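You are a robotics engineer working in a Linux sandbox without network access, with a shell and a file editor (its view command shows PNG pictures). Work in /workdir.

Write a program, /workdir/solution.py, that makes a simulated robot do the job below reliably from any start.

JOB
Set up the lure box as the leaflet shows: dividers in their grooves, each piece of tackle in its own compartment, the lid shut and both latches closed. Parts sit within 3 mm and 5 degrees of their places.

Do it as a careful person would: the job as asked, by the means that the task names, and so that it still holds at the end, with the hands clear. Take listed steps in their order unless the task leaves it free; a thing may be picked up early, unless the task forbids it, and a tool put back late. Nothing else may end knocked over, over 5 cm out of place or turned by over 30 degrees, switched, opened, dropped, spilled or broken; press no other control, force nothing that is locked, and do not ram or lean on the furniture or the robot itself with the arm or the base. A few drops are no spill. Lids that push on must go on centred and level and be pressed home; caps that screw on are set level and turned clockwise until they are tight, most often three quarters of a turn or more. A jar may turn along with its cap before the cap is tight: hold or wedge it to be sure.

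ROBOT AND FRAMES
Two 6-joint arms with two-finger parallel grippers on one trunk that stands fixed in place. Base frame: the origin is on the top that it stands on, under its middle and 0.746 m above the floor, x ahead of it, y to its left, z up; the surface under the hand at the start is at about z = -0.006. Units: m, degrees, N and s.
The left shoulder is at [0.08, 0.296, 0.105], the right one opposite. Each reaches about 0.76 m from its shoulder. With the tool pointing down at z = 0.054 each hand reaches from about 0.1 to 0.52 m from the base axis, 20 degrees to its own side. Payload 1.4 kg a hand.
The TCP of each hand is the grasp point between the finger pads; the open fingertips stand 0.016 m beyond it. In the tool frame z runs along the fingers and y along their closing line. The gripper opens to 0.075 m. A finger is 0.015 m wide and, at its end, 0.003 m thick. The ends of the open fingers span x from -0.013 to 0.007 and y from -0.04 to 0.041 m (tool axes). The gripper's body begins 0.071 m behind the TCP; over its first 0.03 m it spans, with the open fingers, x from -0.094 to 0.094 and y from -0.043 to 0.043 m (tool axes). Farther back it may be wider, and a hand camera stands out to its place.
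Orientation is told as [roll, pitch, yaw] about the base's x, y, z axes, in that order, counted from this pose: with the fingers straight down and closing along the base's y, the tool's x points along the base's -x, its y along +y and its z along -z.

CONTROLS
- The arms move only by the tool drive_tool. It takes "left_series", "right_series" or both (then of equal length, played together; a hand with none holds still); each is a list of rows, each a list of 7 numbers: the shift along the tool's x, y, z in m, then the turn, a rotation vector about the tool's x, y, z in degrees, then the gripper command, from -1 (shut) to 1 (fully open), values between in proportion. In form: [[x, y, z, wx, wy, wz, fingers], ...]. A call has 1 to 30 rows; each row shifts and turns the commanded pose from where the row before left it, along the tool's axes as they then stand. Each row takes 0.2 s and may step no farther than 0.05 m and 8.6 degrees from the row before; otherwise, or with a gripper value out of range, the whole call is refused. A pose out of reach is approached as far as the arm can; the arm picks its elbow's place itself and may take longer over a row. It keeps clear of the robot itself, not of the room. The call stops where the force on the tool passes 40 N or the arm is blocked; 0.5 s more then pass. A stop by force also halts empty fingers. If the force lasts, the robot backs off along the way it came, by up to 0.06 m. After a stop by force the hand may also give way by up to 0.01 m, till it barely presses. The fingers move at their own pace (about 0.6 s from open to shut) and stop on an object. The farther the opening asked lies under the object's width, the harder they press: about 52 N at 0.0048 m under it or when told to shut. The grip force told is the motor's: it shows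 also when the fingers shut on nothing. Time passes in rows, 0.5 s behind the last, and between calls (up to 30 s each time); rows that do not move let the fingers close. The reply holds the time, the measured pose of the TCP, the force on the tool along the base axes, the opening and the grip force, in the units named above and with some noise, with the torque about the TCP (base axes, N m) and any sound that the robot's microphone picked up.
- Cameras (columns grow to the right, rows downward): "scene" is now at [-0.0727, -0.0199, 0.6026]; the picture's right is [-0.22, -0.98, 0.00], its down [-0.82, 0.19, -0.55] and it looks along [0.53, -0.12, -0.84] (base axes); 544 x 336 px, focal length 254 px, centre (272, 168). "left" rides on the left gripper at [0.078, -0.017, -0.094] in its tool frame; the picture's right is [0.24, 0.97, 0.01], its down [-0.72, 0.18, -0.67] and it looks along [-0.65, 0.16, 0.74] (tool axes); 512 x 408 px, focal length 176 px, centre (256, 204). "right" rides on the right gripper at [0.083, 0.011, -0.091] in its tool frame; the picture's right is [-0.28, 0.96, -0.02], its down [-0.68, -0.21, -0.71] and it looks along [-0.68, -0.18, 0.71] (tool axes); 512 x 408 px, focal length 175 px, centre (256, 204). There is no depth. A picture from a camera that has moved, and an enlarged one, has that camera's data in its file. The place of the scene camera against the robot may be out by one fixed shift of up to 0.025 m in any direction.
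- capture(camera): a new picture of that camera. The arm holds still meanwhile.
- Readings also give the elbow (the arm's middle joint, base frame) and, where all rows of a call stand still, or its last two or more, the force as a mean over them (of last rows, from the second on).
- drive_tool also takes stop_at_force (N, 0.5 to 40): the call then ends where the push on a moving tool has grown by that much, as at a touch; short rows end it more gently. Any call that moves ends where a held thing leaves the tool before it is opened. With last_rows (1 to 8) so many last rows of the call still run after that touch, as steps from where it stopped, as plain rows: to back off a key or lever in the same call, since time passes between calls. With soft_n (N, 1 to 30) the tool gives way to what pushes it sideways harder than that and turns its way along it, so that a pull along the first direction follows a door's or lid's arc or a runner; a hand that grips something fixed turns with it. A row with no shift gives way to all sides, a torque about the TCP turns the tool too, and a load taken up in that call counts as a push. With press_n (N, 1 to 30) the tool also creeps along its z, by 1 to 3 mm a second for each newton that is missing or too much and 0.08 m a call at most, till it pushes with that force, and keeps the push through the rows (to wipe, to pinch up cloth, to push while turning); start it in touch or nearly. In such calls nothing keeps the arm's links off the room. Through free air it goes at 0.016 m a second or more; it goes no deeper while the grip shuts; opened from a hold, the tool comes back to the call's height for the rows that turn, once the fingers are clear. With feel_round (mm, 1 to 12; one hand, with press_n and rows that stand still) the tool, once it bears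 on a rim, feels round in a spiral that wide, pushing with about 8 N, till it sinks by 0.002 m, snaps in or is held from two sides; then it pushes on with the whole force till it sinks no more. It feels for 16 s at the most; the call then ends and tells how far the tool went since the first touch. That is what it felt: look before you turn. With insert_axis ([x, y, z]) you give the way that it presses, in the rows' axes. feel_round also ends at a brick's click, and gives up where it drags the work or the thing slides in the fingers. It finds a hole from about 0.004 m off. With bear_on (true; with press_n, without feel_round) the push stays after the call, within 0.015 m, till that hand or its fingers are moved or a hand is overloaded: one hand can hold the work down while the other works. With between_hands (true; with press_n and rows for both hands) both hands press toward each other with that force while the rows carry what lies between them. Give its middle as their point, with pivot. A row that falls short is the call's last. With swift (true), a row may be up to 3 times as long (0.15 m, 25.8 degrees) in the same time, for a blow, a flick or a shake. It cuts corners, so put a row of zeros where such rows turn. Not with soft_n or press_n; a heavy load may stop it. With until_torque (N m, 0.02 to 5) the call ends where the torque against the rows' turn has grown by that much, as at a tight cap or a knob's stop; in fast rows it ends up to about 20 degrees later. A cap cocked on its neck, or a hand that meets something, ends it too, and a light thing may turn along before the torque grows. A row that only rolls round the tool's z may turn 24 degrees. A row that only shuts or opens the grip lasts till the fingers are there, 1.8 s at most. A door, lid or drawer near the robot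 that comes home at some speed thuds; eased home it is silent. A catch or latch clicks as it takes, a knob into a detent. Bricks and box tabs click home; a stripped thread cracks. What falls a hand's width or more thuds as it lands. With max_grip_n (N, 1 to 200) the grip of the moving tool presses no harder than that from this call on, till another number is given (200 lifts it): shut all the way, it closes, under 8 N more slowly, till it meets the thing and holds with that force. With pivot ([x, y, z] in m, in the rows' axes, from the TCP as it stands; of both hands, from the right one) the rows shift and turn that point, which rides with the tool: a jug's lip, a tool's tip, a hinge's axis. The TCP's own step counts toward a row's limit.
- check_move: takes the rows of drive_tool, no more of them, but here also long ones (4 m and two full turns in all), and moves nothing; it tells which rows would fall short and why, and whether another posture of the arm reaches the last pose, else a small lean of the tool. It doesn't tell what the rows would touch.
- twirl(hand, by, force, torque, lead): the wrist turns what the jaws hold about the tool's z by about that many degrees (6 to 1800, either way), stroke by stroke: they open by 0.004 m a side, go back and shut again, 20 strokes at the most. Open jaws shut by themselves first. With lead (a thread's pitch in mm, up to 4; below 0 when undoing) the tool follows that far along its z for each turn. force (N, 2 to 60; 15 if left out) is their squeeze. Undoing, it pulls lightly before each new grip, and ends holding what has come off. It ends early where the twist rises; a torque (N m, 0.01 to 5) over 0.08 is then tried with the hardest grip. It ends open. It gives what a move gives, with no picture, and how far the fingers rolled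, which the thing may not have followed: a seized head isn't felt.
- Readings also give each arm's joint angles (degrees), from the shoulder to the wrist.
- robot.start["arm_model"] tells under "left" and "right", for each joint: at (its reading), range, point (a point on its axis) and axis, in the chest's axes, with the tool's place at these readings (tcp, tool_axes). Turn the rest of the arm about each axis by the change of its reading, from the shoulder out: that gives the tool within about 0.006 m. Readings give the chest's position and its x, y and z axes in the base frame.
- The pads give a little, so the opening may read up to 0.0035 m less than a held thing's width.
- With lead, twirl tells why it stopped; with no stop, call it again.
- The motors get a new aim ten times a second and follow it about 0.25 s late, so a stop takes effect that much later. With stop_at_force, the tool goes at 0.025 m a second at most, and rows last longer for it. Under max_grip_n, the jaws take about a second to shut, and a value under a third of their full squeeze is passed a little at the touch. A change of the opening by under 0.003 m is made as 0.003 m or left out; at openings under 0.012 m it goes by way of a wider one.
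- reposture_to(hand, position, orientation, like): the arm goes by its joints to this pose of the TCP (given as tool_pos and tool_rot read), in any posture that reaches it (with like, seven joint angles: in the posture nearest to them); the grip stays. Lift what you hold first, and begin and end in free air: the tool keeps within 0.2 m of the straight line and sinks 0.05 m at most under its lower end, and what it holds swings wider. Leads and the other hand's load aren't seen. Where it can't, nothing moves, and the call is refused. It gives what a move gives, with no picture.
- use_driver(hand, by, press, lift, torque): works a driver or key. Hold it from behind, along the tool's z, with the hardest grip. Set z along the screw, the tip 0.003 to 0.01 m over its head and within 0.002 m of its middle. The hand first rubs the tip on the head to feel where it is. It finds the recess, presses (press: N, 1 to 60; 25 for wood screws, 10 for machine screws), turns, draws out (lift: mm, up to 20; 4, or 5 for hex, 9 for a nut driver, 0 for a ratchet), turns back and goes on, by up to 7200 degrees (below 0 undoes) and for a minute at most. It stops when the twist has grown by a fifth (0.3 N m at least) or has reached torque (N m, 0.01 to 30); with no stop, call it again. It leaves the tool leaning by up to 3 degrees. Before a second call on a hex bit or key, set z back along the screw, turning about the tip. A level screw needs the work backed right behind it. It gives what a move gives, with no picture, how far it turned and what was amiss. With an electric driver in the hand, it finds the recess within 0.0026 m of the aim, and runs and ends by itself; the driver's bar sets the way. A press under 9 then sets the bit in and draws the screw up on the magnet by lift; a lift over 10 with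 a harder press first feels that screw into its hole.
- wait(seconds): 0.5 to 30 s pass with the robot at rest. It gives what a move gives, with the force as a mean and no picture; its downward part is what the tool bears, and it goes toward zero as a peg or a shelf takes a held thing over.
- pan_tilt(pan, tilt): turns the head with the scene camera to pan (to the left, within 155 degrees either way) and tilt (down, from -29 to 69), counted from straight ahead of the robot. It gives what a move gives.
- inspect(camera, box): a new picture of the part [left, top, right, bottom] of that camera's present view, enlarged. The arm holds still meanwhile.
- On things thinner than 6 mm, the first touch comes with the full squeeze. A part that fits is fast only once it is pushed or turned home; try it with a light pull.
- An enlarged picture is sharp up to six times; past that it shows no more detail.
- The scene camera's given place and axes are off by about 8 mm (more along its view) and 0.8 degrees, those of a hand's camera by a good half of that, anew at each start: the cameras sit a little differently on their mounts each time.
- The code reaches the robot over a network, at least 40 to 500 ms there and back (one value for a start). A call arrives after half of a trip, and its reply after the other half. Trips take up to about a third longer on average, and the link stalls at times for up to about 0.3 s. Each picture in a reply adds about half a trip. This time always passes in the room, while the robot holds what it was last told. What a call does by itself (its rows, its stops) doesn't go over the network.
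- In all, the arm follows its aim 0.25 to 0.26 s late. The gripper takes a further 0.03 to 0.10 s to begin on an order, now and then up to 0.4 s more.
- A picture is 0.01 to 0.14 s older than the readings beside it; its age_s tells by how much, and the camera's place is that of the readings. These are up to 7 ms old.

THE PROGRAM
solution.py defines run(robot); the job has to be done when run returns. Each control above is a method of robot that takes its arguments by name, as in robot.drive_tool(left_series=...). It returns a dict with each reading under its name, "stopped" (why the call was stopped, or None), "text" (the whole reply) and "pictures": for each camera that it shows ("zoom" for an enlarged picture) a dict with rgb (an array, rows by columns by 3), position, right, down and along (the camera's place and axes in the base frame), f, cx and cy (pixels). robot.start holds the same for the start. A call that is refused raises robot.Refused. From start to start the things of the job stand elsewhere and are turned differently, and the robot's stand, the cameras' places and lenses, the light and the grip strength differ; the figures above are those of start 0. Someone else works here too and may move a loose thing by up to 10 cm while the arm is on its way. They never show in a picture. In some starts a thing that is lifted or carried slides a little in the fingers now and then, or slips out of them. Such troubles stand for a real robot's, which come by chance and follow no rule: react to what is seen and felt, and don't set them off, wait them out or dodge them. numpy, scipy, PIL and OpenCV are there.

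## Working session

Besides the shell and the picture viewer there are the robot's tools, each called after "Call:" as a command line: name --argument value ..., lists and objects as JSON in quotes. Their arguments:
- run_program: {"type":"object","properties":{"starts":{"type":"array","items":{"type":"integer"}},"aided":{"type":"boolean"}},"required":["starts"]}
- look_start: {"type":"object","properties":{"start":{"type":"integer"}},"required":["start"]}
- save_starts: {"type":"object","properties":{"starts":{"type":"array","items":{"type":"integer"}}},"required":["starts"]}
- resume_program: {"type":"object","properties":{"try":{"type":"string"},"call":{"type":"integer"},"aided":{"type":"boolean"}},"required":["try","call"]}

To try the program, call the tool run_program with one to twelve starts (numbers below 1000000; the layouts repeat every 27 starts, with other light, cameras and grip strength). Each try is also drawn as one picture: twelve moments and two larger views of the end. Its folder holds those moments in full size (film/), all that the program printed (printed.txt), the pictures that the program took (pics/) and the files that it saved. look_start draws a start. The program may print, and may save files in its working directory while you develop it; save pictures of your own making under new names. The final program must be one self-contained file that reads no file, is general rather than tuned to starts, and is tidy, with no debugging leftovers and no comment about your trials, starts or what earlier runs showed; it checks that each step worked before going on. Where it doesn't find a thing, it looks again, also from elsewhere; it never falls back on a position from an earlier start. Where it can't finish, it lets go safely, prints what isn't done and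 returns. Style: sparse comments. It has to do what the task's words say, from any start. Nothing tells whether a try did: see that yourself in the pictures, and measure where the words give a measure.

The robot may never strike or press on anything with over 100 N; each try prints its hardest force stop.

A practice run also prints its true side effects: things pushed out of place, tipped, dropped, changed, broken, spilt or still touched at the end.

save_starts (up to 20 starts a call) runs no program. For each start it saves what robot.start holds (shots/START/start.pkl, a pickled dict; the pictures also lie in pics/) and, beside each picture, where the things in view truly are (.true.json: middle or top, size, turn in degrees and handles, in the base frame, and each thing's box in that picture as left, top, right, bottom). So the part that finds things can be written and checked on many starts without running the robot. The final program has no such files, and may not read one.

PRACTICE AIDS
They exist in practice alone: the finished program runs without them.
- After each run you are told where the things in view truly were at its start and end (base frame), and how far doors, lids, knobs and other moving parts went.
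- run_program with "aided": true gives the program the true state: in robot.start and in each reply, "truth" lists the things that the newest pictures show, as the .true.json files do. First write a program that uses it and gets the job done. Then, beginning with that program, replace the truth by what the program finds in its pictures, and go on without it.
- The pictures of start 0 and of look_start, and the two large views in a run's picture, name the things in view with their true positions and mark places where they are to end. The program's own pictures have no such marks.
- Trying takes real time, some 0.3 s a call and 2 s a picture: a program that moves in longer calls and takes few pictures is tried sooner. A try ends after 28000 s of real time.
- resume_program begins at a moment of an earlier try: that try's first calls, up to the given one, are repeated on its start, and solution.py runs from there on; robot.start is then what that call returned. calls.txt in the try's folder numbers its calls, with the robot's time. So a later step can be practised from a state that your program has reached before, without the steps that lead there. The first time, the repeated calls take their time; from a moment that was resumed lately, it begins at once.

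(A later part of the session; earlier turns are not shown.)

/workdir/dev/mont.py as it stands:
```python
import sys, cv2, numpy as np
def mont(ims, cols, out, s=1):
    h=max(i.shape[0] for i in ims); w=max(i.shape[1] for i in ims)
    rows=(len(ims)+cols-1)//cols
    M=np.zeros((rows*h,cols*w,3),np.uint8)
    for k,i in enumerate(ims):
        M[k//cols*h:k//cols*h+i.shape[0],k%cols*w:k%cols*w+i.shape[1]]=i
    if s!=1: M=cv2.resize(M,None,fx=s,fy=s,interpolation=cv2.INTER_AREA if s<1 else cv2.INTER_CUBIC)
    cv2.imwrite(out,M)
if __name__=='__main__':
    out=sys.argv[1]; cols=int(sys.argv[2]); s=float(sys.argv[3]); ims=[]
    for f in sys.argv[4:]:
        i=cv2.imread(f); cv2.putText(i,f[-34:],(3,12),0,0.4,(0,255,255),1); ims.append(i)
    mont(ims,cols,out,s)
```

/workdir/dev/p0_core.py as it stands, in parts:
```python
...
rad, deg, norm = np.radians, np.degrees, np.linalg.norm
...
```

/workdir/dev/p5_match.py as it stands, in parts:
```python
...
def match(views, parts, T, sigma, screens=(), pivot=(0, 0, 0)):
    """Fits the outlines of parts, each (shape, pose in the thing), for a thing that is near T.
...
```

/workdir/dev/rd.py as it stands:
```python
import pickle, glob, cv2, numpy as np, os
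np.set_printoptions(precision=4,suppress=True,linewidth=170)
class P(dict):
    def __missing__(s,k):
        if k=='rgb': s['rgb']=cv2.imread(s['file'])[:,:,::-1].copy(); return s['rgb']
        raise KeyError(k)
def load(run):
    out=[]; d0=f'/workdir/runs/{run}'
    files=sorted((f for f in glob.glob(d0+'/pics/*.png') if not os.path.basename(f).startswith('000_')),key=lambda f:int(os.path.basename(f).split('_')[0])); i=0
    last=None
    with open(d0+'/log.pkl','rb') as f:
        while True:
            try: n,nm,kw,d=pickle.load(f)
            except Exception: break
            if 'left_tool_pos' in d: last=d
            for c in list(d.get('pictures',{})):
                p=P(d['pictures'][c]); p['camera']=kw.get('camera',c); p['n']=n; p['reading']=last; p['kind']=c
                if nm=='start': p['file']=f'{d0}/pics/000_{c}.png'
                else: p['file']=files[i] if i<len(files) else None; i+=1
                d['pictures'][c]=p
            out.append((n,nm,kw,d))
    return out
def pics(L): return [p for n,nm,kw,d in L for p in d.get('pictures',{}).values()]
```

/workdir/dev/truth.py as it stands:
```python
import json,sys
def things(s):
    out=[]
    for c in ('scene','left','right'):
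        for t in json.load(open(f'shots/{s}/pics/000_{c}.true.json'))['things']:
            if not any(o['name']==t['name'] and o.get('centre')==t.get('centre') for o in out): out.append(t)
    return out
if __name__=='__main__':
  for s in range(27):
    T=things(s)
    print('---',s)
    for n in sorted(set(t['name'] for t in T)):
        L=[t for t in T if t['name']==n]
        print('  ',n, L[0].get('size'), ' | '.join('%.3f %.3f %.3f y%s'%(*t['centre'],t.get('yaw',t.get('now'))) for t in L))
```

```bash
cd /workdir/dev; cat p4_rig.py
```

```text
# ---------------------------------------------------------------- the robot: calibration, arms, cameras

class Trouble(Exception):
    """A step that did not work."""


BARRED = 'it would meet the robot'
RAISED = [-15, 70, 70, 0, 0]


class Calibration:
    """What is known of the box's pose and of the errors of the joints and cameras, refined picture by picture."""

    BOX, SCENE, ARM = slice(0, 4), slice(4, 13), {'left': slice(13, 33), 'right': slice(33, 53)}
    JITTER = np.array([0.08] * 6 + [0.0003] * 3 + [0.0015] * 3)

    def __init__(self, start):
        arm = [1.5] * 3 + [2.8] * 3 + [0.04, 0.06, 0.3] + [0.006] * 3 + [0.007] * 3 + [0.02] * 3 + [0.003, 0.006]
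        self.cov = np.diag(np.square([0, 0, 0.007, 0] + [0.014] * 3 + [0.006] * 3 + [0.012] * 3 + arm + arm))
        self.x, self.rough_box = np.zeros(len(self.cov)), pose([0, 0, -0.006])
        self.mount = {side: inv(fk(side, read_joints(start, side))) @ camera_pose(start['pictures'][side])
                      for side in ARM_BASE}
        # Amid the work the errors nearly cancel at the fingertips.
        for side, turn in (('left', -20), ('right', 20)):
            q = np.array([turn, 10.0, 95, 75, 0, 0])
            tips = np.array([self.tool(side, q, x)[:3, 3] for x in np.eye(len(self.x) + 1, len(self.x)) * 1e-6])
            J = (tips[:-1] - tips[-1]).T / 1e-6
            self.cov -= self.cov @ J.T @ np.linalg.inv(J @ self.cov @ J.T + np.eye(3) * 0.004 ** 2) @ J @ self.cov

    def box(self, x=None):
        b = (self.x if x is None else x)[self.BOX]
        return nudged(self.rough_box, [b[0], b[1], b[2], 0, 0, b[3]])

    def joint_errors(self, side, torques, x=None):
        a = (self.x if x is None else x)[self.ARM[side]]
        return a[:6] + np.r_[0, a[6:9], 0, 0] * torques + np.array([0, 0, 0, 0.18, 0.1, 0]) * np.tanh(torques / 0.1)

    def stand(self, side, x=None):
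        """How the arm truly stands against its nominal place."""
        a = (self.x if x is None else x)[self.ARM[side]]
        return nudged(pose(ARM_BASE[side]), [*a[15:19], a[19] - 0.015, 0]) @ pose(-ARM_BASE[side])

    def tool(self, side, q, x=None):
        return self.stand(side, x) @ fk(side, q + self.joint_errors(side, weight_torques(side, q), x))

    def hand_camera(self, side, x=None):
        return nudged(self.mount[side], (self.x if x is None else x)[self.ARM[side]][9:15])

    def camera(self, view, x=None, jitter=np.zeros(12)):
        x = self.x if x is None else x
        if view.camera == 'scene':
            s = x[self.SCENE]
            return nudged(shifted(view.told, s[:3]) @ nudged(pose(), s[3:]), jitter[6:])
        return nudged(self.tool(view.camera, view.q + jitter[:6], x) @ self.hand_camera(view.camera, x), jitter[6:])

    def reset_box(self, T):
        """Starts afresh from a rough pose; the table's height is kept."""
        free = [0, 1, 3]
        self.rough_box = pose([*T[:2, 3], self.rough_box[2, 3]], T[:3, :3])
        self.x[free], self.cov[free], self.cov[:, free] = 0, 0, 0
        self.loosen_box(0.05, 12)

    def move_box(self, T):
        self.x[[0, 1, 3]] += gap(self.box(), T)[[0, 1, 5]]

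    def loosen_box(self, shift, turn):
        self.cov[self.BOX, self.BOX] += np.diag(np.square([shift, shift, 0, rad(turn)]))

    def learn(self, view, place, bands, reach, least):
        """Takes in one picture of a known shape; place(x, jitter) is its pose in the camera."""
        n = len(self.x)
        prior = np.diag(np.r_[np.zeros(n), self.JITTER ** 2])
        prior[:n, :n] = self.cov
        step, cov, quality = fit_bands([(view, lambda y: place(self.x + y[:n], y[n:]), bands)], prior, reach)
        surprise = step @ np.linalg.solve(prior + np.eye(len(prior)) * 1e-14, step)
        quality -= 0.012 * max(0, surprise - 12)
        if quality > least:
            self.x, self.cov = self.x + step[:n], cov[:n, :n]
            view.T = self.camera(view, jitter=step[n:])
        return quality

    def learn_box(self, view, bands, reach, least=0.4):
        return self.learn(view, lambda x, jitter: inv(self.camera(view, x, jitter)) @ self.box(x), bands, reach, least)

    def learn_next(self, view, bands, count):
        """Takes in a hand's view of the box after count others. Returns its quality, or 0 where it does not fit them."""
        for reach in ((0.025, 0.05), (0.015, 0.035), (0.012, 0.025), (0.008, 0.02))[min(count, 3)]:
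            quality = self.learn_box(view, bands, reach)
            if quality > 0.4:
                return quality
        return 0.0


class Space:
    """Where one arm is free to be, with its fingers opened to width and a load (balls in the tool's frame).

    Fingers and load may come nearer to the table, at the height floor, by dip.
    """

    frame, travel = Solids(FRAME), np.array([0.01, 0.01, 0.008, 0.005, 0.004, 0.0025])

    def __init__(self, arm, blocks, floor, width, load=None, dip=0.0):
        self.side, self.stand, self.errors, self.shunned, self.solids = arm.side, arm.stand, arm.errors, arm.shunned, Solids(blocks)
        parts = hand_parts(arm.side, width)
        tips = np.vstack(parts[:2] + ([] if load is None else [load]))
        self.hand = np.vstack([tips] + parts[2:4] + [p + [0, 0, 0, 0.002] for p in parts[4:]])
        self.floor = floor - dip * (np.arange(len(self.hand) + 3) < len(tips))

    def gaps(self, q):
        """The least distances to the room and to the robot itself."""
        T, (wrist, forearm, upper) = link_parts(self.side, q, self.stand)
        hand = np.vstack([moved(T, self.hand), wrist + [0, 0, 0, 0.005]])
        room = min((hand[:, 2] - hand[:, 3] - self.floor).min(), self.solids.clearance(hand))
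        if room < -0.003:
            return room, 0.0
        own = min(1.5 * guard_gap(self.side, q - self.errors) + 0.002, self.frame.clearance(hand))
        for far in [norm((q - shunned) * self.travel) for shunned in self.shunned]:
            own = min(own - 0.003 * (far < 0.04), 0.4 * far - 0.004)
        return min(room, self.solids.clearance(np.vstack([forearm, upper[1:]])) - 0.005), own

    def clearance(self, q):
        room, own = self.gaps(q)
        return min(room, own - 0.004)

    def passes(self, a, b, need):
        """Whether the straight way between two joint settings keeps need(q) clear."""
        length, s = np.abs(b - a) @ self.travel + 1e-9, 0.0
        while s < length:
            q = a + (b - a) * s / length
            room = self.clearance(q)
            if room < need(q):
                return False
            s += max(0.008, room)
        return True

    def route(self, a, b, margin, trail=()):
        """Joint waypoints from a to b, or None. The way may be tighter near its ends and back along the trail that led to a."""
        if self.gaps(b)[1] < -0.003:
            return None
        ends = [(q, fk(self.side, q), self.clearance(q) - 0.002) for q in (a, b)]

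        def need(q):
            p = fk(self.side, q)[:3, 3]
            return min(margin, *(room + 0.15 * norm(p - T[:3, 3]) for _, T, room in ends))

        if self.passes(a, b, need):
            return [a, b]
        rng = np.random.default_rng(1)
        trees = [[(a, None)], [(b, None)]]
        for q in reversed(trail):
            if self.passes(q, trees[0][-1][0], lambda q: min(need(q), 0.005)):
                trees[0].append((q, trees[0][-1]))
        low = np.array([min(a[0], b[0]) - 25, -50, 40, 0, -50, -115])
        high = np.array([max(a[0], b[0]) + 25, 60, 130, 86, 50, 115])
        for turn in range(500):
            goal, tips = np.clip(rng.uniform(low, high), Q_LOW + 4, Q_HIGH - 4), [None, None]
            for k in (turn % 2, 1 - turn % 2):
                node = min(trees[k], key=lambda n: np.abs(n[0] - goal) @ [2, 2, 2, 1, 1, 0.5])
                while node[0] is not goal:
                    d = goal - node[0]
                    q = goal if np.abs(d).max() <= 15 else node[0] + d * 15 / np.abs(d).max()
                    if not self.passes(q, node[0], need):
                        break
                    node = (q, node)
                    trees[k].append(node)
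                tips[k], goal = node, node[0]
            if tips[0][0] is tips[1][0]:
                halves = [[], []]
                for half, node in zip(halves, tips):
                    while node:
                        half.append(node[0])
                        node = node[1]
                return self.shortened(halves[0][::-1] + halves[1][1:], need, rng)
        return None

    def shortened(self, way, need, rng):
        for _ in range(25):
            i, j = np.sort(rng.integers(len(way), size=2))
            if j > i + 1 and self.passes(way[i], way[j], need):
                way[i:j + 1] = np.linspace(way[i], way[j], j - i + 1)
        return way


class Arm:
    """One arm. Poses and joint angles are true ones; the errors of the readings and the friction are made up for."""

    PLAY = np.array([0.18, 0.05, 0.0, 0.03, 0.08, 0.05])
    STIFFNESS = rad([80, 80, 80, 10, 10, 10])
    adrift, trail = False, []  #D

    def __init__(self, rig, side):
        self.rig, self.side = rig, side
        self.command = read_pose(rig.reply, side)
        self.read = read_joints(rig.reply, side)
        self.aim, self.links, self.sense = self.read.copy(), self.read.copy(), np.zeros(6)
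        self.opening, self.calibrated, self.adrift, self.refused, self.shunned, self.trail = OPEN, False, False, None, [], []
        self.parked = np.array([-125.0, 0, 65, 75, 0, 0] if side == 'right' else [self.read[0], *RAISED])
        self.update(self.read)

    def update(self, read):
        self.read, self.width = read, self.rig.reply[self.side + '_gripper_width']
        self.links = np.clip(self.links, read - self.PLAY, read + self.PLAY)

    @property
    def q(self):
        return self.links + self.rig.known.joint_errors(self.side, weight_torques(self.side, self.links))

    @property
    def errors(self):
        return self.rig.known.joint_errors(self.side, np.array([0, 8, 5.5, 0.1, 0, 0]))

    @property
    def stand(self):
        return self.rig.known.stand(self.side)

    @property
    def T(self):
        return self.tool(self.q)

    @property
    def other(self):
        return self.rig.arms['left' if self.side == 'right' else 'right']

    def tool(self, q):
        return self.stand @ fk(self.side, q)

    def parts(self, q=None):
        T, links = link_parts(self.side, self.q if q is None else q, self.stand)
        return [moved(T, part) for part in hand_parts(self.side, self.width)] + links

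    def solve(self, T, margin=1.0):
        q = ik(self.side, inv(self.stand) @ T)
        if q is None:
            return None
        read = q - self.errors
        return q if (read > Q_LOW + margin).all() and (read < Q_HIGH - margin).all() and read[2] > 21 + margin else None

    def aim_for(self, q, sense):
        """The joint command under which the arm, coming in these senses, rests at q."""
        torques = weight_torques(self.side, q)
        friction = np.array([0.4, 0.3, 0.2, 0.6, 0.5, 0.55]) + np.array([0, 0.1, 0.12, 0.35, 0.5, 0]) * np.abs(torques)
        sag = np.array([0, 0.02, 0.02, 0.3, 0.55, 0]) * torques
        return q - self.rig.known.joint_errors(self.side, torques) + sense * (friction + self.PLAY) - sag

    def rows(self, poses):
        """Rows for these poses, rounded as the robot rounds them, and the commands before and after each."""
        rows, commands = [], [self.command]
        for T in poses:
            D = inv(commands[-1]) @ T
            shift, turn = D[:3, 3].round(4), deg(rotvec(D[:3, :3])).round(2)
            rows.append(np.r_[shift, turn, 2 * self.opening / OPEN - 1].tolist())
            commands.append(commands[-1] @ pose(shift, rot(rad(turn))))
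        return {self.side + '_series': rows}, commands

    def send(self, aims, step=0.04, rest=1, **options):
        """Drives through joint commands. Returns why the call was stopped, or None."""
        last, before = self.aim, fk(self.side, self.aim) if aims else self.command
        poses = between(self.command, before, int(apart(self.command, before) / 0.004 + 1.9))[1:]
        visited = [last] * len(poses)
        for aim in aims:
            aim = np.clip(aim, np.maximum(Q_LOW + 0.1, [-180, -180, 18, -180, -180, -180]), Q_HIGH - 0.1)
            for n in range(1, 400):
                part = [fk(self.side, q) for q in np.linspace(last, aim, n + 1)[1:]]
                moves = np.array([gap(A, B) for A, B in zip([before] + part, part)])
                if norm(moves[:, :3], axis=1).max() < step and deg(norm(moves[:, 3:], axis=1)).max() < min(8.3, step * 300):
                    break
            poses, visited = poses + part, visited + list(np.linspace(last, aim, n + 1)[1:])
            last, before = aim, part[-1]
        space = Space(self, [around(part) for part in self.other.parts()], -1.0, OPEN)
        guard = min([guard_gap(self.side, q) for q in visited], default=1)
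        tight = guard < 0.025 or any(space.gaps(q)[0] < 0.044 for q in visited[::-2])
        poses, visited = poses + [before] * rest, visited + [last] * rest
        for first in range(0, len(poses), 30):
            rows, commands = self.rows(poses[first:first + 30])
            short = tight and re.search(r'fall short: rows? (\d+)', self.rig.call('check_move', **rows)['text'])
            if short:
                log('BARRED', self.rig.robot.last_text[:200])
                self.refused = visited[first + int(short.group(1)) - 1]
                return BARRED
            reply = self.rig.call('drive_tool', **rows, **options)
            short = re.search(r'arm can: rows? (\d+).*?short by ([\d.]+) m and ([\d.]+)', reply['text'])
            self.adrift |= bool(short or reply['stopped'] or guard < 0.004)
            if reply['stopped']:
                self.command, self.aim, self.sense = read_pose(reply, self.side), self.read.copy(), np.zeros(6)
                return reply['stopped']
            if short:
                log('SHORT', short.group(0))
                A, B = commands[int(short.group(1)) - 1:][:2]
                left = (float(short.group(2)) + 0.1 * rad(float(short.group(3)))) / (norm(gap(A, B).reshape(2, 3), axis=1) @ [1, 0.1] + 1e-6)
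                self.command, self.aim, self.sense = nudged(A, gap(A, B) * max(0, 1 - left)), self.read.copy(), np.zeros(6)
                self.refused = visited[first + int(short.group(1)) - 1]
                return BARRED
            self.command, self.aim = commands[-1], visited[first + len(commands) - 2]
        return None

    def anchor(self):
        """Rows count from the robot's last command. This sets it anew, where rows may have been cut short."""
        turn = Rotation.from_matrix(self.command[:3, :3] @ DOWN.T).as_euler('xyz', degrees=True).round(1)
        self.command, self.adrift = pose(self.command[:3, 3].round(4), rz(turn[2]) @ ry(turn[1]) @ rx(turn[0]) @ DOWN), False
        self.rig.call('reposture_to', hand=self.side, position=self.command[:3, 3].tolist(), orientation=turn.tolist(),
                      like=self.rig.reply[self.side + '_joint angles'])

    def follow(self, way, step=0.04, **options):
        aims, last = [], self.q
        passed = np.vstack([last] + [np.linspace(a, b, 40) for a, b in zip([last] + way, way)])
        for q in way:
            going = np.abs(q - last) > 0.06
            self.sense = np.where(going, np.sign(q - last), self.sense)
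            last = np.where(going, q, last)
            aims.append(self.aim_for(q, self.sense))
        stopped = self.send(aims, step, **options)
        if stopped == BARRED:
            self.shunned.append(passed[np.argmin(norm((passed - self.refused) * Space.travel, axis=1))])
        return stopped

    def glide(self, *poses, step=0.01, start=None, **options):
        """Moves along straight lines through these poses, as far as they are in reach."""
        way = []
        for A, B in zip((self.T if start is None else start,) + poses, poses):
            move = gap(A, B)
            n = int(max(norm(move[:3]) / 0.008, deg(norm(move[3:])) / 3)) + 1
            way += [self.solve(nudged(A, move * k / n), -3.0) for k in range(1, n + 1)]
        return self.follow(list(itertools.takewhile(lambda q: q is not None, way)), step, **options)

    def settle(self, T, within=0.0007, tries=5):
        """Works off what the friction has left of a move. Returns the distance that remains."""
        for attempt in range(tries + 1):
            miss = gap(self.T, T)
            if attempt == tries or (norm(miss[:3]) < within and norm(miss[3:]) < within * 15):
                return norm(miss[:3])
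            weight = np.array([1, 1, 1, 0.08, 0.08, 0.08])
            J = jacobian(self.side, self.q) * weight[:, None]
            moving = np.ones(6, bool)
            for least in (0.05, 0.1, None):
                turn = np.linalg.solve((J * moving).T @ (J * moving) + np.eye(6) * 0.0004 ** 2, (J * moving).T @ (weight * miss))
                if least:
                    moving &= np.abs(turn) > least
            sense = np.where(moving, np.sign(turn), self.sense)
            usual = self.aim_for(self.q + turn, sense)
            aim = np.where(sense == self.sense, np.clip(self.aim + turn, usual - 0.7, usual + 0.7), usual - 0.15 * sense)
            self.sense = sense
            if self.send([aim]):
                return norm(gap(self.T, T)[:3])

    def give(self, q, point, force):
        """By how much the joints yield when a point of the tool pushes with this force."""
        return deg(jacobian(self.side, q)).T @ np.r_[force, np.cross(fk(self.side, q)[:3, :3] @ point, force)] / self.STIFFNESS

    def press(self, T, point, force):
        """Stays at T while a point of the tool pushes with this force. The soft joints are loaded so that it does not skid."""
        q = self.solve(T, -5)
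        q = self.q if q is None else q
        give = self.give(q, point, force)
        self.sense = np.where(np.abs(give * self.STIFFNESS) > 1, np.sign(give), 0.0)
        aim = self.aim_for(q, self.sense)
        stopped = self.send([aim, aim + give], 0.004, rest=3)
        if stopped == BARRED:
            self.shunned.append(q)
        return stopped

    def set_fingers(self, opening, force=None):
        self.opening = float(np.clip(opening, 0, OPEN))
        self.send([], rest=1, **({} if force is None else {'max_grip_n': force}))
        for _ in range(3):
            before = self.width
            if abs(before - self.opening) < 0.001:
                break
            self.send([], rest=2)
            if abs(self.width - before) < 0.0005:
                break

    def has(self, thing):
        return self.opening == 0 and max(0.0006, 0.7 * thing.width - 0.002) < self.width < 1.2 * thing.width + 0.002


class Rig:
    def __init__(self, robot):
        self.robot, self.reply = robot, robot.start
        self.known = Calibration(robot.start)
        self.arms = {side: Arm(self, side) for side in ('right', 'left')}
        self.lenses = dict(robot.start['pictures'])
        self.able, self.sounds = list(self.arms.values()), []

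    def call(self, name, **arguments):
        reply = getattr(self.robot, name)(**arguments)
        if reply.get('heard'):
            self.sounds.append(str(reply['heard']))
        if 'right_tool_pos' in reply:
            self.reply = reply
            for arm in self.arms.values():
                arm.update(read_joints(reply, arm.side))
        return reply

    def view(self, camera, pic, white=None):
        view = View(pic, None)
        view.camera, view.told = camera, camera_pose(pic)
        if camera != 'scene':
            arm = self.arms[camera]
            arm.update(joints_near(camera, arm.read, view.told @ inv(self.known.mount[camera]), 0.5))
            view.q = arm.links
        view.T = self.known.camera(view)
        for side, arm in self.arms.items():
            for k, part in enumerate(arm.parts()):
                if side != camera or k != 6:
                    view.hide(part, 0.002 if side == camera and k < 6 else 0.008)
        for solid in FRAME:
            view.hide(corners(solid))
        view.white = table_colour(view) if white is None else white
        return view

    def wide(self, camera):
        self.lenses[camera] = self.call('capture', camera=camera)['pictures'][camera]
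        return self.view(camera, self.lenses[camera])

    def turn_head(self, pan, tilt):
        self.call('pan_tilt', pan=float(np.clip(pan, -150, 150)), tilt=float(np.clip(tilt, 0, 68)))
        return self.wide('scene')

    def close_up(self, whole, points, tiles=1):
        """An enlarged picture of these points in the latest wide view, put together from up to so many tiles."""
        left, top, w, h = cv2.boundingRect(whole.paint(np.zeros_like(whole.hidden), points))
        span, middle = np.array([w, h]), np.array([left + w / 2, top + h / 2])
        grids = [np.array([i, j]) for i in (1, 2, 3) for j in (1, 2, 3) if i * j <= tiles]
        grid = min(grids, key=lambda g: max(1 / 6, ((span / g + 2) / whole.size).max()) * g.prod() ** 0.15)
        share = max(((span / grid + 2) / whole.size).max(), 1 / 6)
        if min(w, h) < 2 or share > 0.85:
            return whole
        size = np.round(whole.size * share).astype(int)
        total = np.minimum((size - 2) * grid + 2, whole.size)
        corner = np.clip(np.round(middle - total / 2), 0, whole.size - total).astype(int)
        mosaic = None
        for i, j in np.ndindex(*grid):
            at = corner + (total - size) * [i, j] // np.maximum(grid - 1, 1)
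            tile = self.call('inspect', camera=whole.camera, box=np.r_[at, at + size].tolist())['pictures']['zoom']
            gain = (whole.rgb[at[1]:at[1] + size[1], at[0]:at[0] + size[0]].mean((0, 1)) + 1) / (np.mean(tile['rgb'], (0, 1)) + 1)
            if mosaic is None:
                shape = tuple((total * tile['f'] / whole.f).astype(int))
                mosaic = dict(tile, rgb=np.zeros(shape[::-1] + (3,), np.float32))
            A = np.float32([[1, 0, mosaic['cx'] - tile['cx']], [0, 1, mosaic['cy'] - tile['cy']]])
            here = cv2.warpAffine(np.ones(tile['rgb'].shape[:2], np.float32), A, shape) > 0.01
            mosaic['rgb'][here] = cv2.warpAffine(np.float32(tile['rgb'] * gain), A, shape, borderMode=cv2.BORDER_REPLICATE)[here]
        view = self.view(whole.camera, mosaic, whole.white)
        view.T = whole.T @ inv(whole.told) @ view.told
        return view
```

```bash
cd /workdir/dev; cat k16.py; echo ------; cat k17.py; echo ------; cat mk.sh final.sh; cat r10.py; cat st.py; cat sh.sh; ls ../runs | tail -30
```

```text
from lib import *
R=[]
vec=lambda s:np.array(s.split(),float)
for f in sorted(glob.glob('../runs/03[4-9]*/out.txt')+glob.glob('../runs/04*/out.txt')):
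    if sys.argv[1:] and not any(a in f for a in sys.argv[1:]): continue
    t=open(f).read()
    for m in re.finditer(r'^(\d+) \d+ down 0.003.*\n(\d+) \d+ set \[([^]]*)\]\n(?:.*\n){0,3}?\d+ \d+ seat (.*?) (\d\.\d+) \[([^]]*)\] est-truth \[([^]]*)\] yaw (\S+) tilt (\d+)',t,re.M):
        n=m[4].split()[-1]
        R.append((n,int(m[2])-int(m[1]),vec(m[3]),vec(m[6]),vec(m[7]),int(m[9]),f[8:20],m[2]))
for n in 'bobber tub spool crankbait'.split():
    r=[x for x in R if x[0]==n]; tr=np.array([norm(x[3][:2]-x[4][:2]) for x in r]); es=np.array([norm(x[3][:2]) for x in r])
    print(n,len(r),'settles',np.bincount([x[1] for x in r]),'z',np.percentile([x[2][2] for x in r],[0,5,50,95,100]).round(1),'true miss',np.percentile(tr,[50,90,100]).round(1),'redo %.2f'%(es>1.7).mean())
    for x in r:
        if x[5]>3: print('   ',x[6],x[7],x[1],x[2],x[5])
for n in 'bobber tub spool crankbait'.split():
    r=[x for x in R if x[0]==n and x[5]<4]; S=np.array([x[2][:2] for x in r]); E=np.array([x[3][:2] for x in r]); Tt=E-np.array([x[4][:2] for x in r])
    print(n,'set',S.mean(0).round(1),S.std(0).round(1),'est',E.mean(0).round(1),E.std(0).round(1),'true',Tt.mean(0).round(1),Tt.std(0).round(1),'true-set',(Tt-S).std(0).round(1))
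------
from sim import *
from top import topview
job=failed('218',0); sc=job.scene; home=job.homes['rack']
for T in between(sc.rack,home,3):
    th=sc.supposing('rack',T); print([round(float(top(holds(th,h,th.where(h),False))),1) for h in HANDLES['rack']])
cv2.imwrite('/tmp/a.png',topview(sc,[block(home,-RACK,RACK)]))
out=OUTLINES['rack']; S=Solids(sc.supposing('rack', pose(9 * UP)).blocks()+FRAME)
for T in between(sc.rack,home,7): print(S.distances(apply(T,out[:,:3])).min().round(3),end=' ')
------
#!/bin/sh
cd /workdir; cat dev/p[0-9]_*.py dev/dbg.py dev/logwrap.py dev/$1.py > solution.py; python3 -m pyflakes solution.py 2>/dev/null; python3 -c "import solution"
#!/bin/sh
cd /workdir; cat dev/p[0-9]_*.py | grep -v '^ *log(\|#D$' > solution.py; python3 -c "import solution"; wc solution.py


JOB, plain_run = [], run


def run(robot):
    import time; t0=time.time()
    robot = Logged(robot) if type(robot).__name__!='Replay' else robot
    try:
        plain_run(robot); job=JOB[0]
        job.rig.close_up(job.face(job.scene.B[:3,3]),job.box_outline())
    except Exception as e:
        if type(e).__name__=='End': raise
        import traceback; log(traceback.format_exc()); print(traceback.format_exc()[-400:])
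    print('END',round(time.time()-t0),round(time.process_time()),__import__('resource').getrusage(0).ru_maxrss//1000)
"""short digest of runs: per step the calls used and the troubles; at the end the true errors"""
import sys,re,glob
from lib import *
TARGET={'divider':GROOVES,'bobber':[(-.1105,-ROW),(-.022,-ROW)],'split shot tub':[(-.066,-ROW)],'swivel tub':[(.022,-ROW)],'spool':[(.0885,-ROW)],'crankbait':[(k*PITCH+.0015,ROW-.001) for k in(-2,0,2)]}
for d in sorted(sum((glob.glob('/workdir/runs/%s*'%a) for a in sys.argv[1:]),[])):
    run=d.split('/')[-1]; lines=open(d+'/out.txt').read().split('\n'); o=[]; last=None
    for l in lines:
        w=l.split(' ',3)
        if len(w)<4 or not w[0].isdigit(): continue
        if w[2]=='==':
            step=''.join(x[0] for x in w[3].replace('the ','').split()[-2:]); n0=int(w[0]); plans=0; shown=False
        e=None
        if w[2]=='plan':
            plans+=1
            if plans==4: e='many'
        if w[2] in('TROUBLE','FAILED','LOST','STOPPED','SLIDE','NO','SHORT','Traceback','HEARD','SLIP','NOTE'): e=(w[2][0] if w[2] in('TROUBLE','HEARD') else w[2])+':'+w[3].replace('the ','')[-30:]*(w[2] in('TROUBLE','HEARD','STOPPED','NOTE'))+w[3][:5]*(w[2]=='SLIDE')
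        if e and e!=last: o.append(('' if shown else '| %s@%s '%(step,w[0]))+e); shown=True
        elif e: o[-1]+='+'
        last=e or last
    print(run[4:].replace('start',''),lines[-2].split(' ')[0],' '.join(o)[:700])
#!/bin/sh
# sh.sh run from to [exclude]
awk -v a=$2 -v b=$3 '$1>=a && $1<=b' /workdir/runs/$1/out.txt | grep -v " go \| box \| cal ${4:+\|$4}" | awk '{$2="";print}' | sed 's/ \+/ /g; s/est-truth/E/; s/crankbait/bait/; s/\[ /[/g; s/ \]/]/g; s/-0\. /0 /g; s/\b0\. /0 /g; s/ yaw 0.0//; s/ tilt 0$//; s/ None//' | cut -c1-160
037_start238
037_start240
037_start241
037_start242
038_start216
038_start217
038_start218
038_start219
038_start221
038_start223
038_start225
038_start228
038_start229
039_start216
039_start219
039_start221
039_start231
039_start238
039_start241
039_start242
039_start266
040_start219
040_start241
040_start266
040_start300
040_start302
040_start303
040_start304
040_start306
040_start307
```

```bash
cd /workdir/dev; python3 k16.py; cat dbg.py; grep -n "== stow the s" ../runs/040_start303/out.txt ../runs/040_start300/out.txt ../runs/040_start241/out.txt
```

```text
bobber 91 settles [ 2 26  8 11  4  4  5 30  1] z [0.3 0.9 1.4 2.8 5.7] true miss [ 1.5  2.9 13.3] redo 0.20
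    037_start242 474 7 [0.083 0.652 3.474] 42
    040_start302 384 7 [ 1.385 -0.041  2.96 ] 42
tub 86 settles [ 2 24  4  8 12  4  4 27  0  0  0  0  1] z [0.4 0.9 1.4 2.2 3.9] true miss [1.6 3.6 5.3] redo 0.60
spool 40 settles [ 1 16  9  2  3  1  2  6] z [0.9 1.1 1.5 2.  2. ] true miss [1.3 2.6 4.5] redo 0.10
crankbait 107 settles [ 3 32  8  9 10  6  3 35  0  0  0  0  0  0  1] z [0.5 0.9 1.5 2.1 3.1] true miss [3.3 4.9 6.5] redo 0.27
    038_start219 583 3 [0.137 0.036 1.173] 48
    040_start306 809 14 [ 1.933 -0.462  1.86 ] 155
    040_start306 858 7 [ 0.696 -0.061  1.191] 155
bobber set [-0. -0.] [0.5 0.5] est [-0.2 -0.5] [1.1 0.9] true [-0.2 -0.5] [1.5 1.2] true-set [1.4 1.2]
tub set [-0. -0.] [0.4 0.5] est [ 0.  -0.3] [1.5 1.7] true [ 0.  -0.3] [1.5 1.7] true-set [1.3 1.5]
spool set [-0.1 -0. ] [0.4 0.3] est [-0.1  0.1] [0.6 1. ] true [-0.1  0.2] [0.7 1.5] true-set [0.6 1.4]
crankbait set [ 0.  -0.1] [0.4 0.4] est [ 0.2 -0.1] [1.3 1. ] true [-1.7 -2.4] [1.5 1.3] true-set [1.4 1.2]


MM = np.array([1e3] * 3 + [57.3] * 3)
LOG = []


def local(A, B):
    D = inv(A) @ B
    return (np.r_[D[:3, 3], rotvec(D[:3, :3])] * MM).round(1)


def log(*a):
    text = ' '.join('%.3f' % x if isinstance(x, (float, np.floating)) else np.array2string(x, precision=3, suppress_small=True, max_line_width=300) if isinstance(x, np.ndarray) else str(x) for x in a)
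    if LOG:
        LOG[0](text)


def true_pose(t):
    return pose([*t['centre'][:2], t['foot_top_z'][0]], rz(t['yaw']))


def check(job, thing, T):
    """estimate minus truth, in the box's axes"""
    TT = getattr(job.rig.robot, 'seen_truth', None)
    if not isinstance(TT, dict) or 'box' not in TT:
        return ''
    word = thing.name.split()[-1]
    Bt = true_pose(TT['box']) @ pose([0, 0.0035, 0])
    B = job.scene.B
    c = apply(T, [0, 0, getattr(thing, 'height', 0.039) / 2])
    e = [(((c - B[:3, 3]) - (t['centre'] - Bt[:3, 3])) @ B[:3, :3] * 1e3, t) for t in TT['now'] if t['name'].endswith(word)]
    if not e:
        return 'truth: none'
    e, t = min(e, key=lambda a: norm(a[0]))
    return 'est-truth %s yaw %.1f tilt %s' % (e.round(1), wrap(yaw_of(T) - t['yaw'], 180 if thing.alike else 360) if word in ('divider', 'crankbait') else 0, t.get('tilt'))
../runs/040_start303/out.txt:219:347 612 == stow the split shot tub
../runs/040_start303/out.txt:253:418 720 == stow the swivel tub
../runs/040_start300/out.txt:183:304 512 == stow the split shot tub
../runs/040_start300/out.txt:223:374 624 == stow the swivel tub
../runs/040_start241/out.txt:219:371 605 == stow the split shot tub
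../runs/040_start241/out.txt:254:440 727 == stow the swivel tub
```

```bash
cd /workdir/dev; ./sh.sh 040_start303 347 500 "down\|hover\|gripped\|sight\|plan"; echo; ./sh.sh 040_start300 304 450 "down\|hover\|gripped\|sight\|plan"; echo; ./sh.sh 040_start241 371 520 "down\|hover\|gripped\|sight\|plan"
```

```text
347 seat red bobber 0.502 [0.6 -0.8 0 0 0 0.] E [-1.1 0.5 0.]
347 == stow the split shot tub
351 take split shot tub 13.550 right (-15, 0, 0) 13.451 moved [-0.7 -0.9 0.1 0 0 0.] E [1. 0.6 -0.2]
369 held 0.600 [0.2 -0.7 0.3 0 0 -0.] E [-0.3 0.1 0.4] tilt 1
382 set [-0.165 0.014 0.991]
386 seat split shot tub 0.647 [0.3 -0.2 -0.1 0 0 -0.] E [0.2 0.6 -0.1]
386 == stow the yellow bobber
389 take yellow bobber 13.550 right (-15, 0, 0) 13.550 moved [0.2 0.1 0.4 0 0 0.] E [1.2 1.1 0.]
402 held 0.436 [-0.4 -0.2 0.7 0 0 -0.] E [0.7 0.4 0.1] tilt 1
414 set [0.009 0.217 1.025]
418 seat yellow bobber 0.553 [0.7 -0.3 0 0 0 -0.] E [1.5 0.4 0.]
418 == stow the swivel tub
421 take swivel tub 13.162 right (-22, 0, 15) 13.231 moved [-2.6 -3.8 3.9 0 0 0.] E [3.2 -2.9 3.6]
434 held 0.529 [2.3 0 -1.8 0 0 -0.] E [-1. 0.7 0.4]
444 set [-0.277 0.322 1.166]
448 seat swivel tub 0.627 [1.5 -0.6 0 0 0 0.] E [1.2 0.4 -0.]
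448 == stow the leader spool
452 take leader spool 14.000 right (0, 0, 75) 14.000 moved [0.5 -0.2 0.3 0 0 0.] E [0.1 0.6 0.1]
462 held 0.491 [-0.1 -1. 0.3 0 0 -0.] E [-0.3 -0.2 0.1]
476 set [-0.399 0.291 1.673]
480 seat leader spool 0.327 [-0.5 0.3 0.1 0 0 -0.] E [0.6 -0.4 0.1]
480 == stow the orange bait
483 take orange bait 12.182 right (0, 0, 180) 13.254 moved [-0.6 -0.9 0.2 0 0 -0.5] E [2.3 1.1 0.] yaw -0.2
496 held 0.360 [0.6 -0.7 0.6 0 5.1 1.7] E [0.4 1.2 2.2] tilt 6

304 seat red bobber 0.628 [0.1 -0.9 0 0 0 0.] E [1.5 -0.1 0.]
304 == stow the split shot tub
307 found split shot tub [0.475 -0.325 -0.001] 0.000 0.925 0.591
307 take split shot tub 13.550 right (-15, 0, 0) 13.550 moved [-76.6 -27.3 0.3 0 0 0.] E [0.7 -0.4 -0.1]
307 TROUBLE the split shot tub is not where it was
310 take split shot tub 13.550 right (-15, 0, 0) 13.550 moved [0.7 -0.3 0 0 0 0.] E [1.3 -0.1 -0.2]
324 held 0.605 [-0.6 0.1 0.5 0 0 0.] E [0.2 0.6 0.6]
339 set [-0.044 -0.338 1.691]
343 seat split shot tub 0.696 [-0.2 0.2 0 0 0 0.] E [0.9 0.2 -0.]
343 == stow the yellow bobber
346 take yellow bobber 13.550 right (-15, 0, 0) 13.550 moved [-0.8 0.6 0.3 0 0 0.] E [0.3 0 -0.1]
358 held 0.547 [0.8 -0.1 0.2 0 0 -0.] E [0.7 0.7 0.1]
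370 set [-0.071 0.494 1.337]
374 seat yellow bobber 0.611 [0.2 0.4 0 0 0 -0.] E [1.4 0 0.]
374 == stow the swivel tub
377 take swivel tub 13.550 right (-15, 0, 0) 13.550 moved [-1.1 0.2 0.2 0 0 0.] E [0.3 -0.6 -0.2]
390 held 0.596 [0 0 -0.2 0 0 0.] E [0 0.3 0.5] tilt 1
396 set [0.043 -0.007 1.854]
400 seat swivel tub 0.674 [2.5 2.3 -0.1 0 0 0.] E [0.9 0 -0.1]
403 seat swivel tub 0.653 [2.4 2.4 -0.1 0 0 0.] E [0.7 0.1 -0.1]
403 take swivel tub 10.145 right (-15, 0, 0) 10.548 moved [0.1 0 0 0 0 -0.1] E [0.7 0.1 -0.1]
415 set [0.006 -0.322 1.138]
419 seat swivel tub 0.695 [-1.6 -0.7 -0.1 0 0 0.] E [1.5 -0.4 -0.1]
422 seat swivel tub 0.715 [-1.7 -0.7 0 0 0 -0.] E [1.3 -0.4 -0.]
422 take swivel tub 11.873 right (-15, 0, 0) 11.608 moved [0.4 0 0 0 0 -0.] E [1.3 -0.4 -0.]
434 set [0.261 -0.104 1.669]
438 seat swivel tub 0.672 [-0.1 1.6 -0.1 0 0 0.] E [1.8 0.4 -0.1]
438 == stow the leader spool
441 take leader spool 14.000 right (0, 0, 15) 14.000 moved [-1.1 -0.9 0.4 0 0 0.] E [0.7 -0.6 0.1]

371 seat red bobber 0.526 [-1.4 -0.1 0.1 0 0 -0.] E [-0.5 -0.2 0.1]
371 == stow the split shot tub
375 take split shot tub 4.593 right (-8, 0, 0) 4.816 moved [0.3 -0.4 -0.4 0 0 0.] E [0 -0.9 -0.2]
393 held 0.503 [-0.9 0.1 -0.6 0 0 0.] E [-0.5 0.2 -1.4]
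405 set [0.137 0.479 1.118]
409 seat split shot tub 0.564 [-0.3 0.6 -0.1 0 0 0.] E [-0.6 -0.1 -0.1]
409 == stow the yellow bobber
413 take yellow bobber 13.550 right (-15, 0, 0) 13.550 moved [0.5 0.2 -0.3 0 0 0.] E [0.2 -1.8 -0.1]
424 held 0.543 [-0.5 0.2 -0.9 0 0 0.] E [-1.1 0.2 0.1] tilt 1
436 set [0.095 0.177 1.824]
440 seat yellow bobber 0.596 [-1.5 0.3 0.1 0 0 -0.] E [-2.2 -0.6 0.1]
440 == stow the swivel tub
443 found white bait [0.153 0.168 -0.] 21.708 0.843 0.221
444 take swivel tub 13.344 right (-15, 0, 45) 13.550 moved [0.7 0.5 -0.5 0 0 0.] E [-2. 0.8 -0.2]
462 held 0.434 [0 0.2 0.2 0 0 -0.] E [-1.1 -0.2 -0.8] tilt 1
469 set [-0.437 0.514 1.426]
473 seat swivel tub 0.630 [0.5 -1.8 -0.1 0 0 -0.] E [-0.5 -0.6 -0.1]
476 seat swivel tub 0.677 [-0.2 -1.8 -0.1 0 0 -0.] E [-1.1 -0.6 -0.1]
476 take swivel tub 13.550 right (-15, 0, 180) 13.550 moved [-0.2 0.2 0 0 0 0.1] E [-1.1 -0.6 -0.1]
485 set [0.202 -0.017 1.256]
489 seat swivel tub 0.629 [-0.1 0.5 -0.1 0 0 -0.] E [0.1 -0.2 -0.1]
489 == stow the leader spool
492 found blue bait [0.209 0.307 -0.] 81.699 0.870 0.074
493 take leader spool 14.000 right (0, 0, 75) 14.000 moved [0.8 0.1 -0.4 0 0 0.] E [0.5 -2. 0.1]
504 held 0.524 [-0.4 -2.3 1.2 0 0 -0.] E [-0.1 -2.9 1.8] tilt 1
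515 set [-0.384 -0.065 2.033]
519 seat leader spool 0.356 [-0.2 1.5 0.1 0 0 -0.] E [0 -1.1 0.1]
519 == stow the orange bait
```

```bash
cd /workdir/dev; cat > k18.py <<'E'
from lib import *
vec=lambda s:np.array(s.split(),float)
R=[]
for f in sorted(glob.glob('../runs/03[4-9]*/out.txt')+glob.glob('../runs/04*/out.txt')):
    if sys.argv[1:] and not any(a in f for a in sys.argv[1:]): continue
    hold=None; held=None; st=None
    for l in open(f):
        m=re.match(r'(\d+) \d+ take (.*?) -?\d+\.\d+ (left|right) \((.*?)\)',l)
        if m: hold=(m[3],vec(m[4].replace(',',' '))); held=None; last=int(m[1])
        m=re.match(r'(\d+) \d+ held (\S+) \[(.*?)\] est-truth \[(.*?)\] yaw \S+ tilt (\d+)',l)
        if m: held=(vec(m[4]),int(m[5]))
        m=re.match(r'(\d+) \d+ (down 0.003|gripped)',l)
        if m: last=int(m[1])
        m=re.match(r'(\d+) \d+ set \[(.*?)\]',l)
        if m: st=(vec(m[2]),int(m[1])-last,m[1])
        m=re.match(r'(\d+) \d+ seat (.*?) (\d\.\d+) \[(.*?)\] est-truth \[(.*?)\] yaw \S+ tilt (\d+)',l)
        if m and st:
            R.append(dict(n=m[2].split()[-1],name=m[2],run=f[8:20],call=st[2],hold=hold,held=held,set=st[0],tries=st[1],est=vec(m[4]),E=vec(m[5]),tilt=int(m[6]))); st=None
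for n in 'bobber tub spool crankbait'.split():
    for first in (True,False):
        r=[x for x in R if x['n']==n and (x['held'] is not None)==first and x['tilt']<4]
        if len(r)<3: continue
        D=np.array([x['est'][:2]-x['set'][:2] for x in r]); E=np.array([x['E'][:2] for x in r])
        s='%s first=%s n=%d est-set sd %s redo %.2f seatE sd %s'%(n,first,len(r),D.std(0).round(1),np.mean([norm(x['est'][:2])>1.7 for x in r]),E.std(0).round(1))
        if first:
            H=np.array([x['held'][0][:2] for x in r]); s+=' heldE-seatE sd %s  rest sd %s'%((H-E).std(0).round(1),(D+H-E).std(0).round(1))
        print(s)
if len(sys.argv)<2:
  for x in R:
    if x['n']=='tub' and norm(x['est'][:2]-x['set'][:2])>2.6: print(x['run'],x['call'],x['name'][:3],x['hold'][0][0],x['hold'][1],x['held'] and (x['held'][0]-x['E']).round(1),x['held'] and x['held'][1],x['tries'],x['set'].round(1),x['est'][:2])
E
python3 k18.py
```

```text
bobber first=True n=89 est-set sd [1.  0.8] redo 0.18 seatE sd [1.1 0.7] heldE-seatE sd [1.1 0.5]  rest sd [0.8 0.8]
bobber first=False n=18 est-set sd [0.5 0.5] redo 0.11 seatE sd [1.3 1.2]
tub first=True n=86 est-set sd [1.4 1.4] redo 0.60 seatE sd [0.6 0.5] heldE-seatE sd [0.7 0.5]  rest sd [1.3 1.5]
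tub first=False n=71 est-set sd [1.3 1.1] redo 0.39 seatE sd [0.7 0.5]
spool first=True n=40 est-set sd [0.5 0.9] redo 0.10 seatE sd [0.5 0.9] heldE-seatE sd [0.4 1. ]  rest sd [0.7 1. ]
crankbait first=True n=104 est-set sd [1.2 0.9] redo 0.27 seatE sd [1.5 0.7] heldE-seatE sd [1.2 0.7]  rest sd [0.9 1. ]
crankbait first=False n=32 est-set sd [0.9 1. ] redo 0.16 seatE sd [1.7 0.8]
034_start224 392 swi r [-8.  0. 75.] [ 1.   0.  -0.8] 1 5 [ 0.1 -0.2  1.3] [1.8 3. ]
035_start226 373 spl r [-15.   0.   0.] None None 8 [-0.5  0.1  2.2] [-3.   2.2]
035_start226 506 swi r [-15.   0.   0.] None None 5 [-0.  -0.6  1.9] [ 0.7 -3.8]
035_start227 376 spl r [-15.   0.   0.] [0.2 0.3 0.3] 0 7 [ 0.3 -1.5  3.9] [ 5.3 -1.8]
035_start227 493 swi r [-22.   0.   0.] None None 6 [0.5 0.2 1.8] [ 3.3 -0.9]
035_start233 334 spl r [-15.   0.   0.] [ 0.8 -0.7  0.4] 1 1 [-0.5 -0.1  1.4] [-2.7 -1.5]
037_start240 380 swi r [-15.   0.   0.] [ 0.9 -0.1  0.2] 0 7 [ 0.3 -0.3  2. ] [ 3.5 -1.1]
037_start241 535 swi l [-15.   0. 255.] [ 1.9 -0.4 -0.7] 0 1 [-0.4 -0.2  1.9] [-2.8  3.1]
037_start241 553 swi l [-15.   0.   0.] None None 8 [ 0.6 -1.   1.9] [3.7 0. ]
038_start225 521 spl r [-15.   0.   0.] [0.7 1.  0.5] 0 7 [ 0.5 -0.5  1.5] [-2.5 -3. ]
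039_start219 317 spl r [ -8.   0. 330.] [ 0.4  1.  -0.5] 0 2 [ 0.5 -0.   1.3] [ 3.  -2.7]
039_start231 490 swi r [-15.   0.   0.] None None 8 [-0.3  0.5  1.9] [2.2 1.7]
039_start241 313 spl r [-15.   0. 180.] None None 7 [-0.1 -0.1  2. ] [1.5 2.9]
039_start241 394 swi r [-15.   0.  45.] [ 0.   0.6 -0.6] 1 3 [-0.2 -0.5  1.3] [-0.6 -3.2]
039_start241 407 swi r [-15.   0. 180.] None None 3 [-0.4  0.4  1.5] [-3.3  1.5]
040_start219 301 spl r [-15.   0.   0.] [ 0.1  0.6 -0.5] 0 7 [-0.2 -0.2  1.6] [-4.2  3.6]
040_start219 379 swi r [-15.   0.   0.] [ 0.7 -0.3 -0.2] 1 7 [-0.1 -0.5  2. ] [ 2.8 -3.6]
040_start219 394 swi r [-22.   0.   0.] None None 2 [ 0.  -0.1  2.1] [3.4 3.3]
040_start300 396 swi r [-15.   0.   0.] [-0.9  0.3  0.6] 1 1 [ 0.  -0.   1.9] [2.5 2.3]
040_start304 277 spl r [-15.   0.   0.] [0.1 0.2 0.4] 1 1 [-0.2 -0.4  2. ] [ 0.  -4.8]
040_start304 297 spl r [-15.   0.   0.] None None 8 [0.3 0.  3.1] [-2.9  1. ]
040_start304 313 spl r [-15.   0.   0.] None None 6 [0.  0.2 1.7] [-2.9  0.7]
040_start306 453 spl r [-15.   0.   0.] None None 7 [0.2 0.4 1.6] [-2.3 -1.1]
040_start306 593 swi r [-15.   0.   0.] [ 0.7  0.5 -0.2] 1 1 [ 0.3 -0.4  1.3] [-2.3  0.2]
```

```bash
cd /workdir/dev; cat > k19.py <<'E'
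import sys; sys.argv+=['03','04']
exec(open('k18.py').read().split("for n in 'bobber")[0])
for n in ('tub','bobber','crankbait'):
  for first in (True,False):
    r=[x for x in R if x['n']==n and x['tilt']<4 and (x['held'] is not None)==first]
    h=np.array([x['set'][2]-(x['held'][0][2] if first else 0) for x in r]); d=np.array([norm(x['est'][:2]-x['set'][:2]+((x['held'][0]-x['E'])[:2] if first else 0)) for x in r])
    print(n,first,' '.join('h %.1f-%.1f n=%d d=%.1f |'%(a,b,((h>=a)&(h<b)).sum(),d[(h>=a)&(h<b)].mean()) for a,b in zip([-3,0.3,.8,1.3,1.8,2.3],[0.3,.8,1.3,1.8,2.3,9]) if ((h>=a)&(h<b)).any()))
E
python3 k19.py
```

```text
tub True h -3.0-0.3 n=3 d=1.2 | h 0.3-0.8 n=10 d=1.5 | h 0.8-1.3 n=15 d=1.5 | h 1.3-1.8 n=29 d=1.6 | h 1.8-2.3 n=20 d=2.0 | h 2.3-9.0 n=9 d=2.3 |
tub False h -3.0-0.3 n=2 d=0.4 | h 0.3-0.8 n=3 d=0.5 | h 0.8-1.3 n=16 d=1.1 | h 1.3-1.8 n=25 d=1.4 | h 1.8-2.3 n=21 d=1.8 | h 2.3-9.0 n=4 d=1.6 |
bobber True h -3.0-0.3 n=6 d=1.0 | h 0.3-0.8 n=10 d=0.8 | h 0.8-1.3 n=29 d=1.0 | h 1.3-1.8 n=25 d=1.1 | h 1.8-2.3 n=10 d=0.8 | h 2.3-9.0 n=9 d=1.1 |
bobber False h 0.8-1.3 n=5 d=0.8 | h 1.3-1.8 n=4 d=0.6 | h 1.8-2.3 n=7 d=0.7 | h 2.3-9.0 n=2 d=1.0 |
crankbait True h -3.0-0.3 n=22 d=1.4 | h 0.3-0.8 n=17 d=1.0 | h 0.8-1.3 n=20 d=1.1 | h 1.3-1.8 n=21 d=1.1 | h 1.8-2.3 n=10 d=0.9 | h 2.3-9.0 n=14 d=1.0 |
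crankbait False h -3.0-0.3 n=1 d=0.8 | h 0.3-0.8 n=3 d=0.5 | h 0.8-1.3 n=9 d=1.0 | h 1.3-1.8 n=10 d=1.1 | h 1.8-2.3 n=6 d=1.7 | h 2.3-9.0 n=3 d=0.7 |
```

```bash
cd /workdir/dev; ./sh.sh 040_start302 376 440 "hover" | cut -c1-150; grep -n "def beads" -A4 p*.py; grep -n "class Solids" -A28 p0_core.py p1_body.py | cut -d- -f3-
```

```text
376 down 0.014 [0.187 0.484 -0.978] [0.1, -1.4, 1.9]
377 down 0.003 [0.348 0.998 1.264] [0.2, -0.8, 3.0]
384 set [1.385 -0.041 2.96]
388 seat red bobber 0.417 [5.2 9.3 0 0 0 0.] E [-3.4 -0.8 1.] tilt 42
388 plan red bobber 7.663 10.614 4.676
396 stopover 10.090 [0.44 -0.36 -0.004]
400 seat red bobber 0.392 [0.8 1.9 4. -41.7 15.3 -40.] E [-0.2 0.7 0.3] tilt 42
400 take red bobber 7.663 right (-22, 0, 0) moved [-4.7 -7.7 3.9 -41.7 15.4 -40.1] E [-0.2 0.7 0.3] tilt 42
400 TROUBLE the red bobber is not where it was
400 plan red bobber 7.818 10.614 -inf
408 stopover 7.938 [0.48 -0.34 -0.004]
412 seat red bobber 0.465 [0.2 3.2 3.5 -40.9 13.4 -41.8] E [-1.2 2. 0.1] tilt 42
412 take red bobber 7.818 right (-42, -20, 120) 5.045 moved [-0.5 1.2 0.4 1.5 -0.7 -2.1] E [-1.2 2. 0.1] tilt 42
412 TROUBLE the red bobber is not where it was
412 plan red bobber 3.764 10.614 -inf
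420 stopover 5.352 [0.48 -0.34 -0.004]
424 seat red bobber 0.469 [-0.3 3.4 3.5 -40.5 13.6 -41.9] E [-1.7 2.1 0.2] tilt 42
424 take red bobber 3.545 right (-42, -20, 120) 3.507 moved [-0.2 -0.2 -0.1 0.3 0.4 0.] E [-1.7 2.1 0.2] tilt 42
430 gripped 0.000 31.600 [-3.5, -6.5, -1.5]
434 held 0.501 [-0.3 0.2 1.6 0 0 0.] E [-3. -1.7 0.3] tilt 5
436 TROUBLE the red bobber does not come down onto the table
436 plan red bobber 3.545 10.614 -inf
436 stopover 5.352 [0.48 -0.28 -0.004]
439 held 0.479 [-0.5 -0.2 -0.1 0 0 0.] E [-4.1 -1.1 0.9] tilt 6
p1_body.py:4:def beads(a, b, n):
p1_body.py-5-    return np.linspace(np.array(a, float), np.array(b, float), n)
p1_body.py-6-
p1_body.py-7-
p1_body.py-8-def moved(T, balls):
p1_body.py:34:class Solids:
    def __init__(self, blocks):
        self.blocks = list(blocks)
        self.T, self.half, self.rounding = (np.array([b[k] for b in blocks]) for k in range(3))

    def distances(self, P, pick=slice(None)):
        T, half, r = self.T[pick], self.half[pick], self.rounding[pick, None]
        d = np.abs((P[None] - T[:, None, :3, 3]) @ T[:, :3, :3]) - half[:, None]
        x, y, z = d[..., 0] + r, d[..., 1] + r, d[..., 2]
        flat = np.hypot(np.maximum(x, 0), np.maximum(y, 0)) + np.minimum(np.maximum(x, y), 0) - r
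        return np.hypot(np.maximum(flat, 0), np.maximum(z, 0)) + np.minimum(np.maximum(flat, z), 0)

    def clearance(self, balls, most=0.05):
        """The least distance to any of the balls, counted up to most."""
        middle = balls[:, :3].mean(0)
        size = (norm(balls[:, :3] - middle, axis=1) + balls[:, 3]).max()
        near = self.distances(middle[None])[:, 0] < size + most
        return min(most, (self.distances(balls[:, :3], near) - balls[:, 3]).min()) if near.any() else most


# ---------------------------------------------------------------- the robot's body

OPEN, TIP = 0.075, 0.0163


def finger_balls():
    """One finger, its pad in the plane y = 0: a triangle that thickens towards the hand."""
    z, back, front, thick = np.array([[-60, -50, -40, -20, -10, 0, 16], [-94, -66, -50, -33, -27, -20, -5],
                                      [12.5, 11.7, 11, 9.4, 8.7, 8, 6], [23, 22, 18, 10.5, 6.5, 4.3, 2.4]]) / 1000
```

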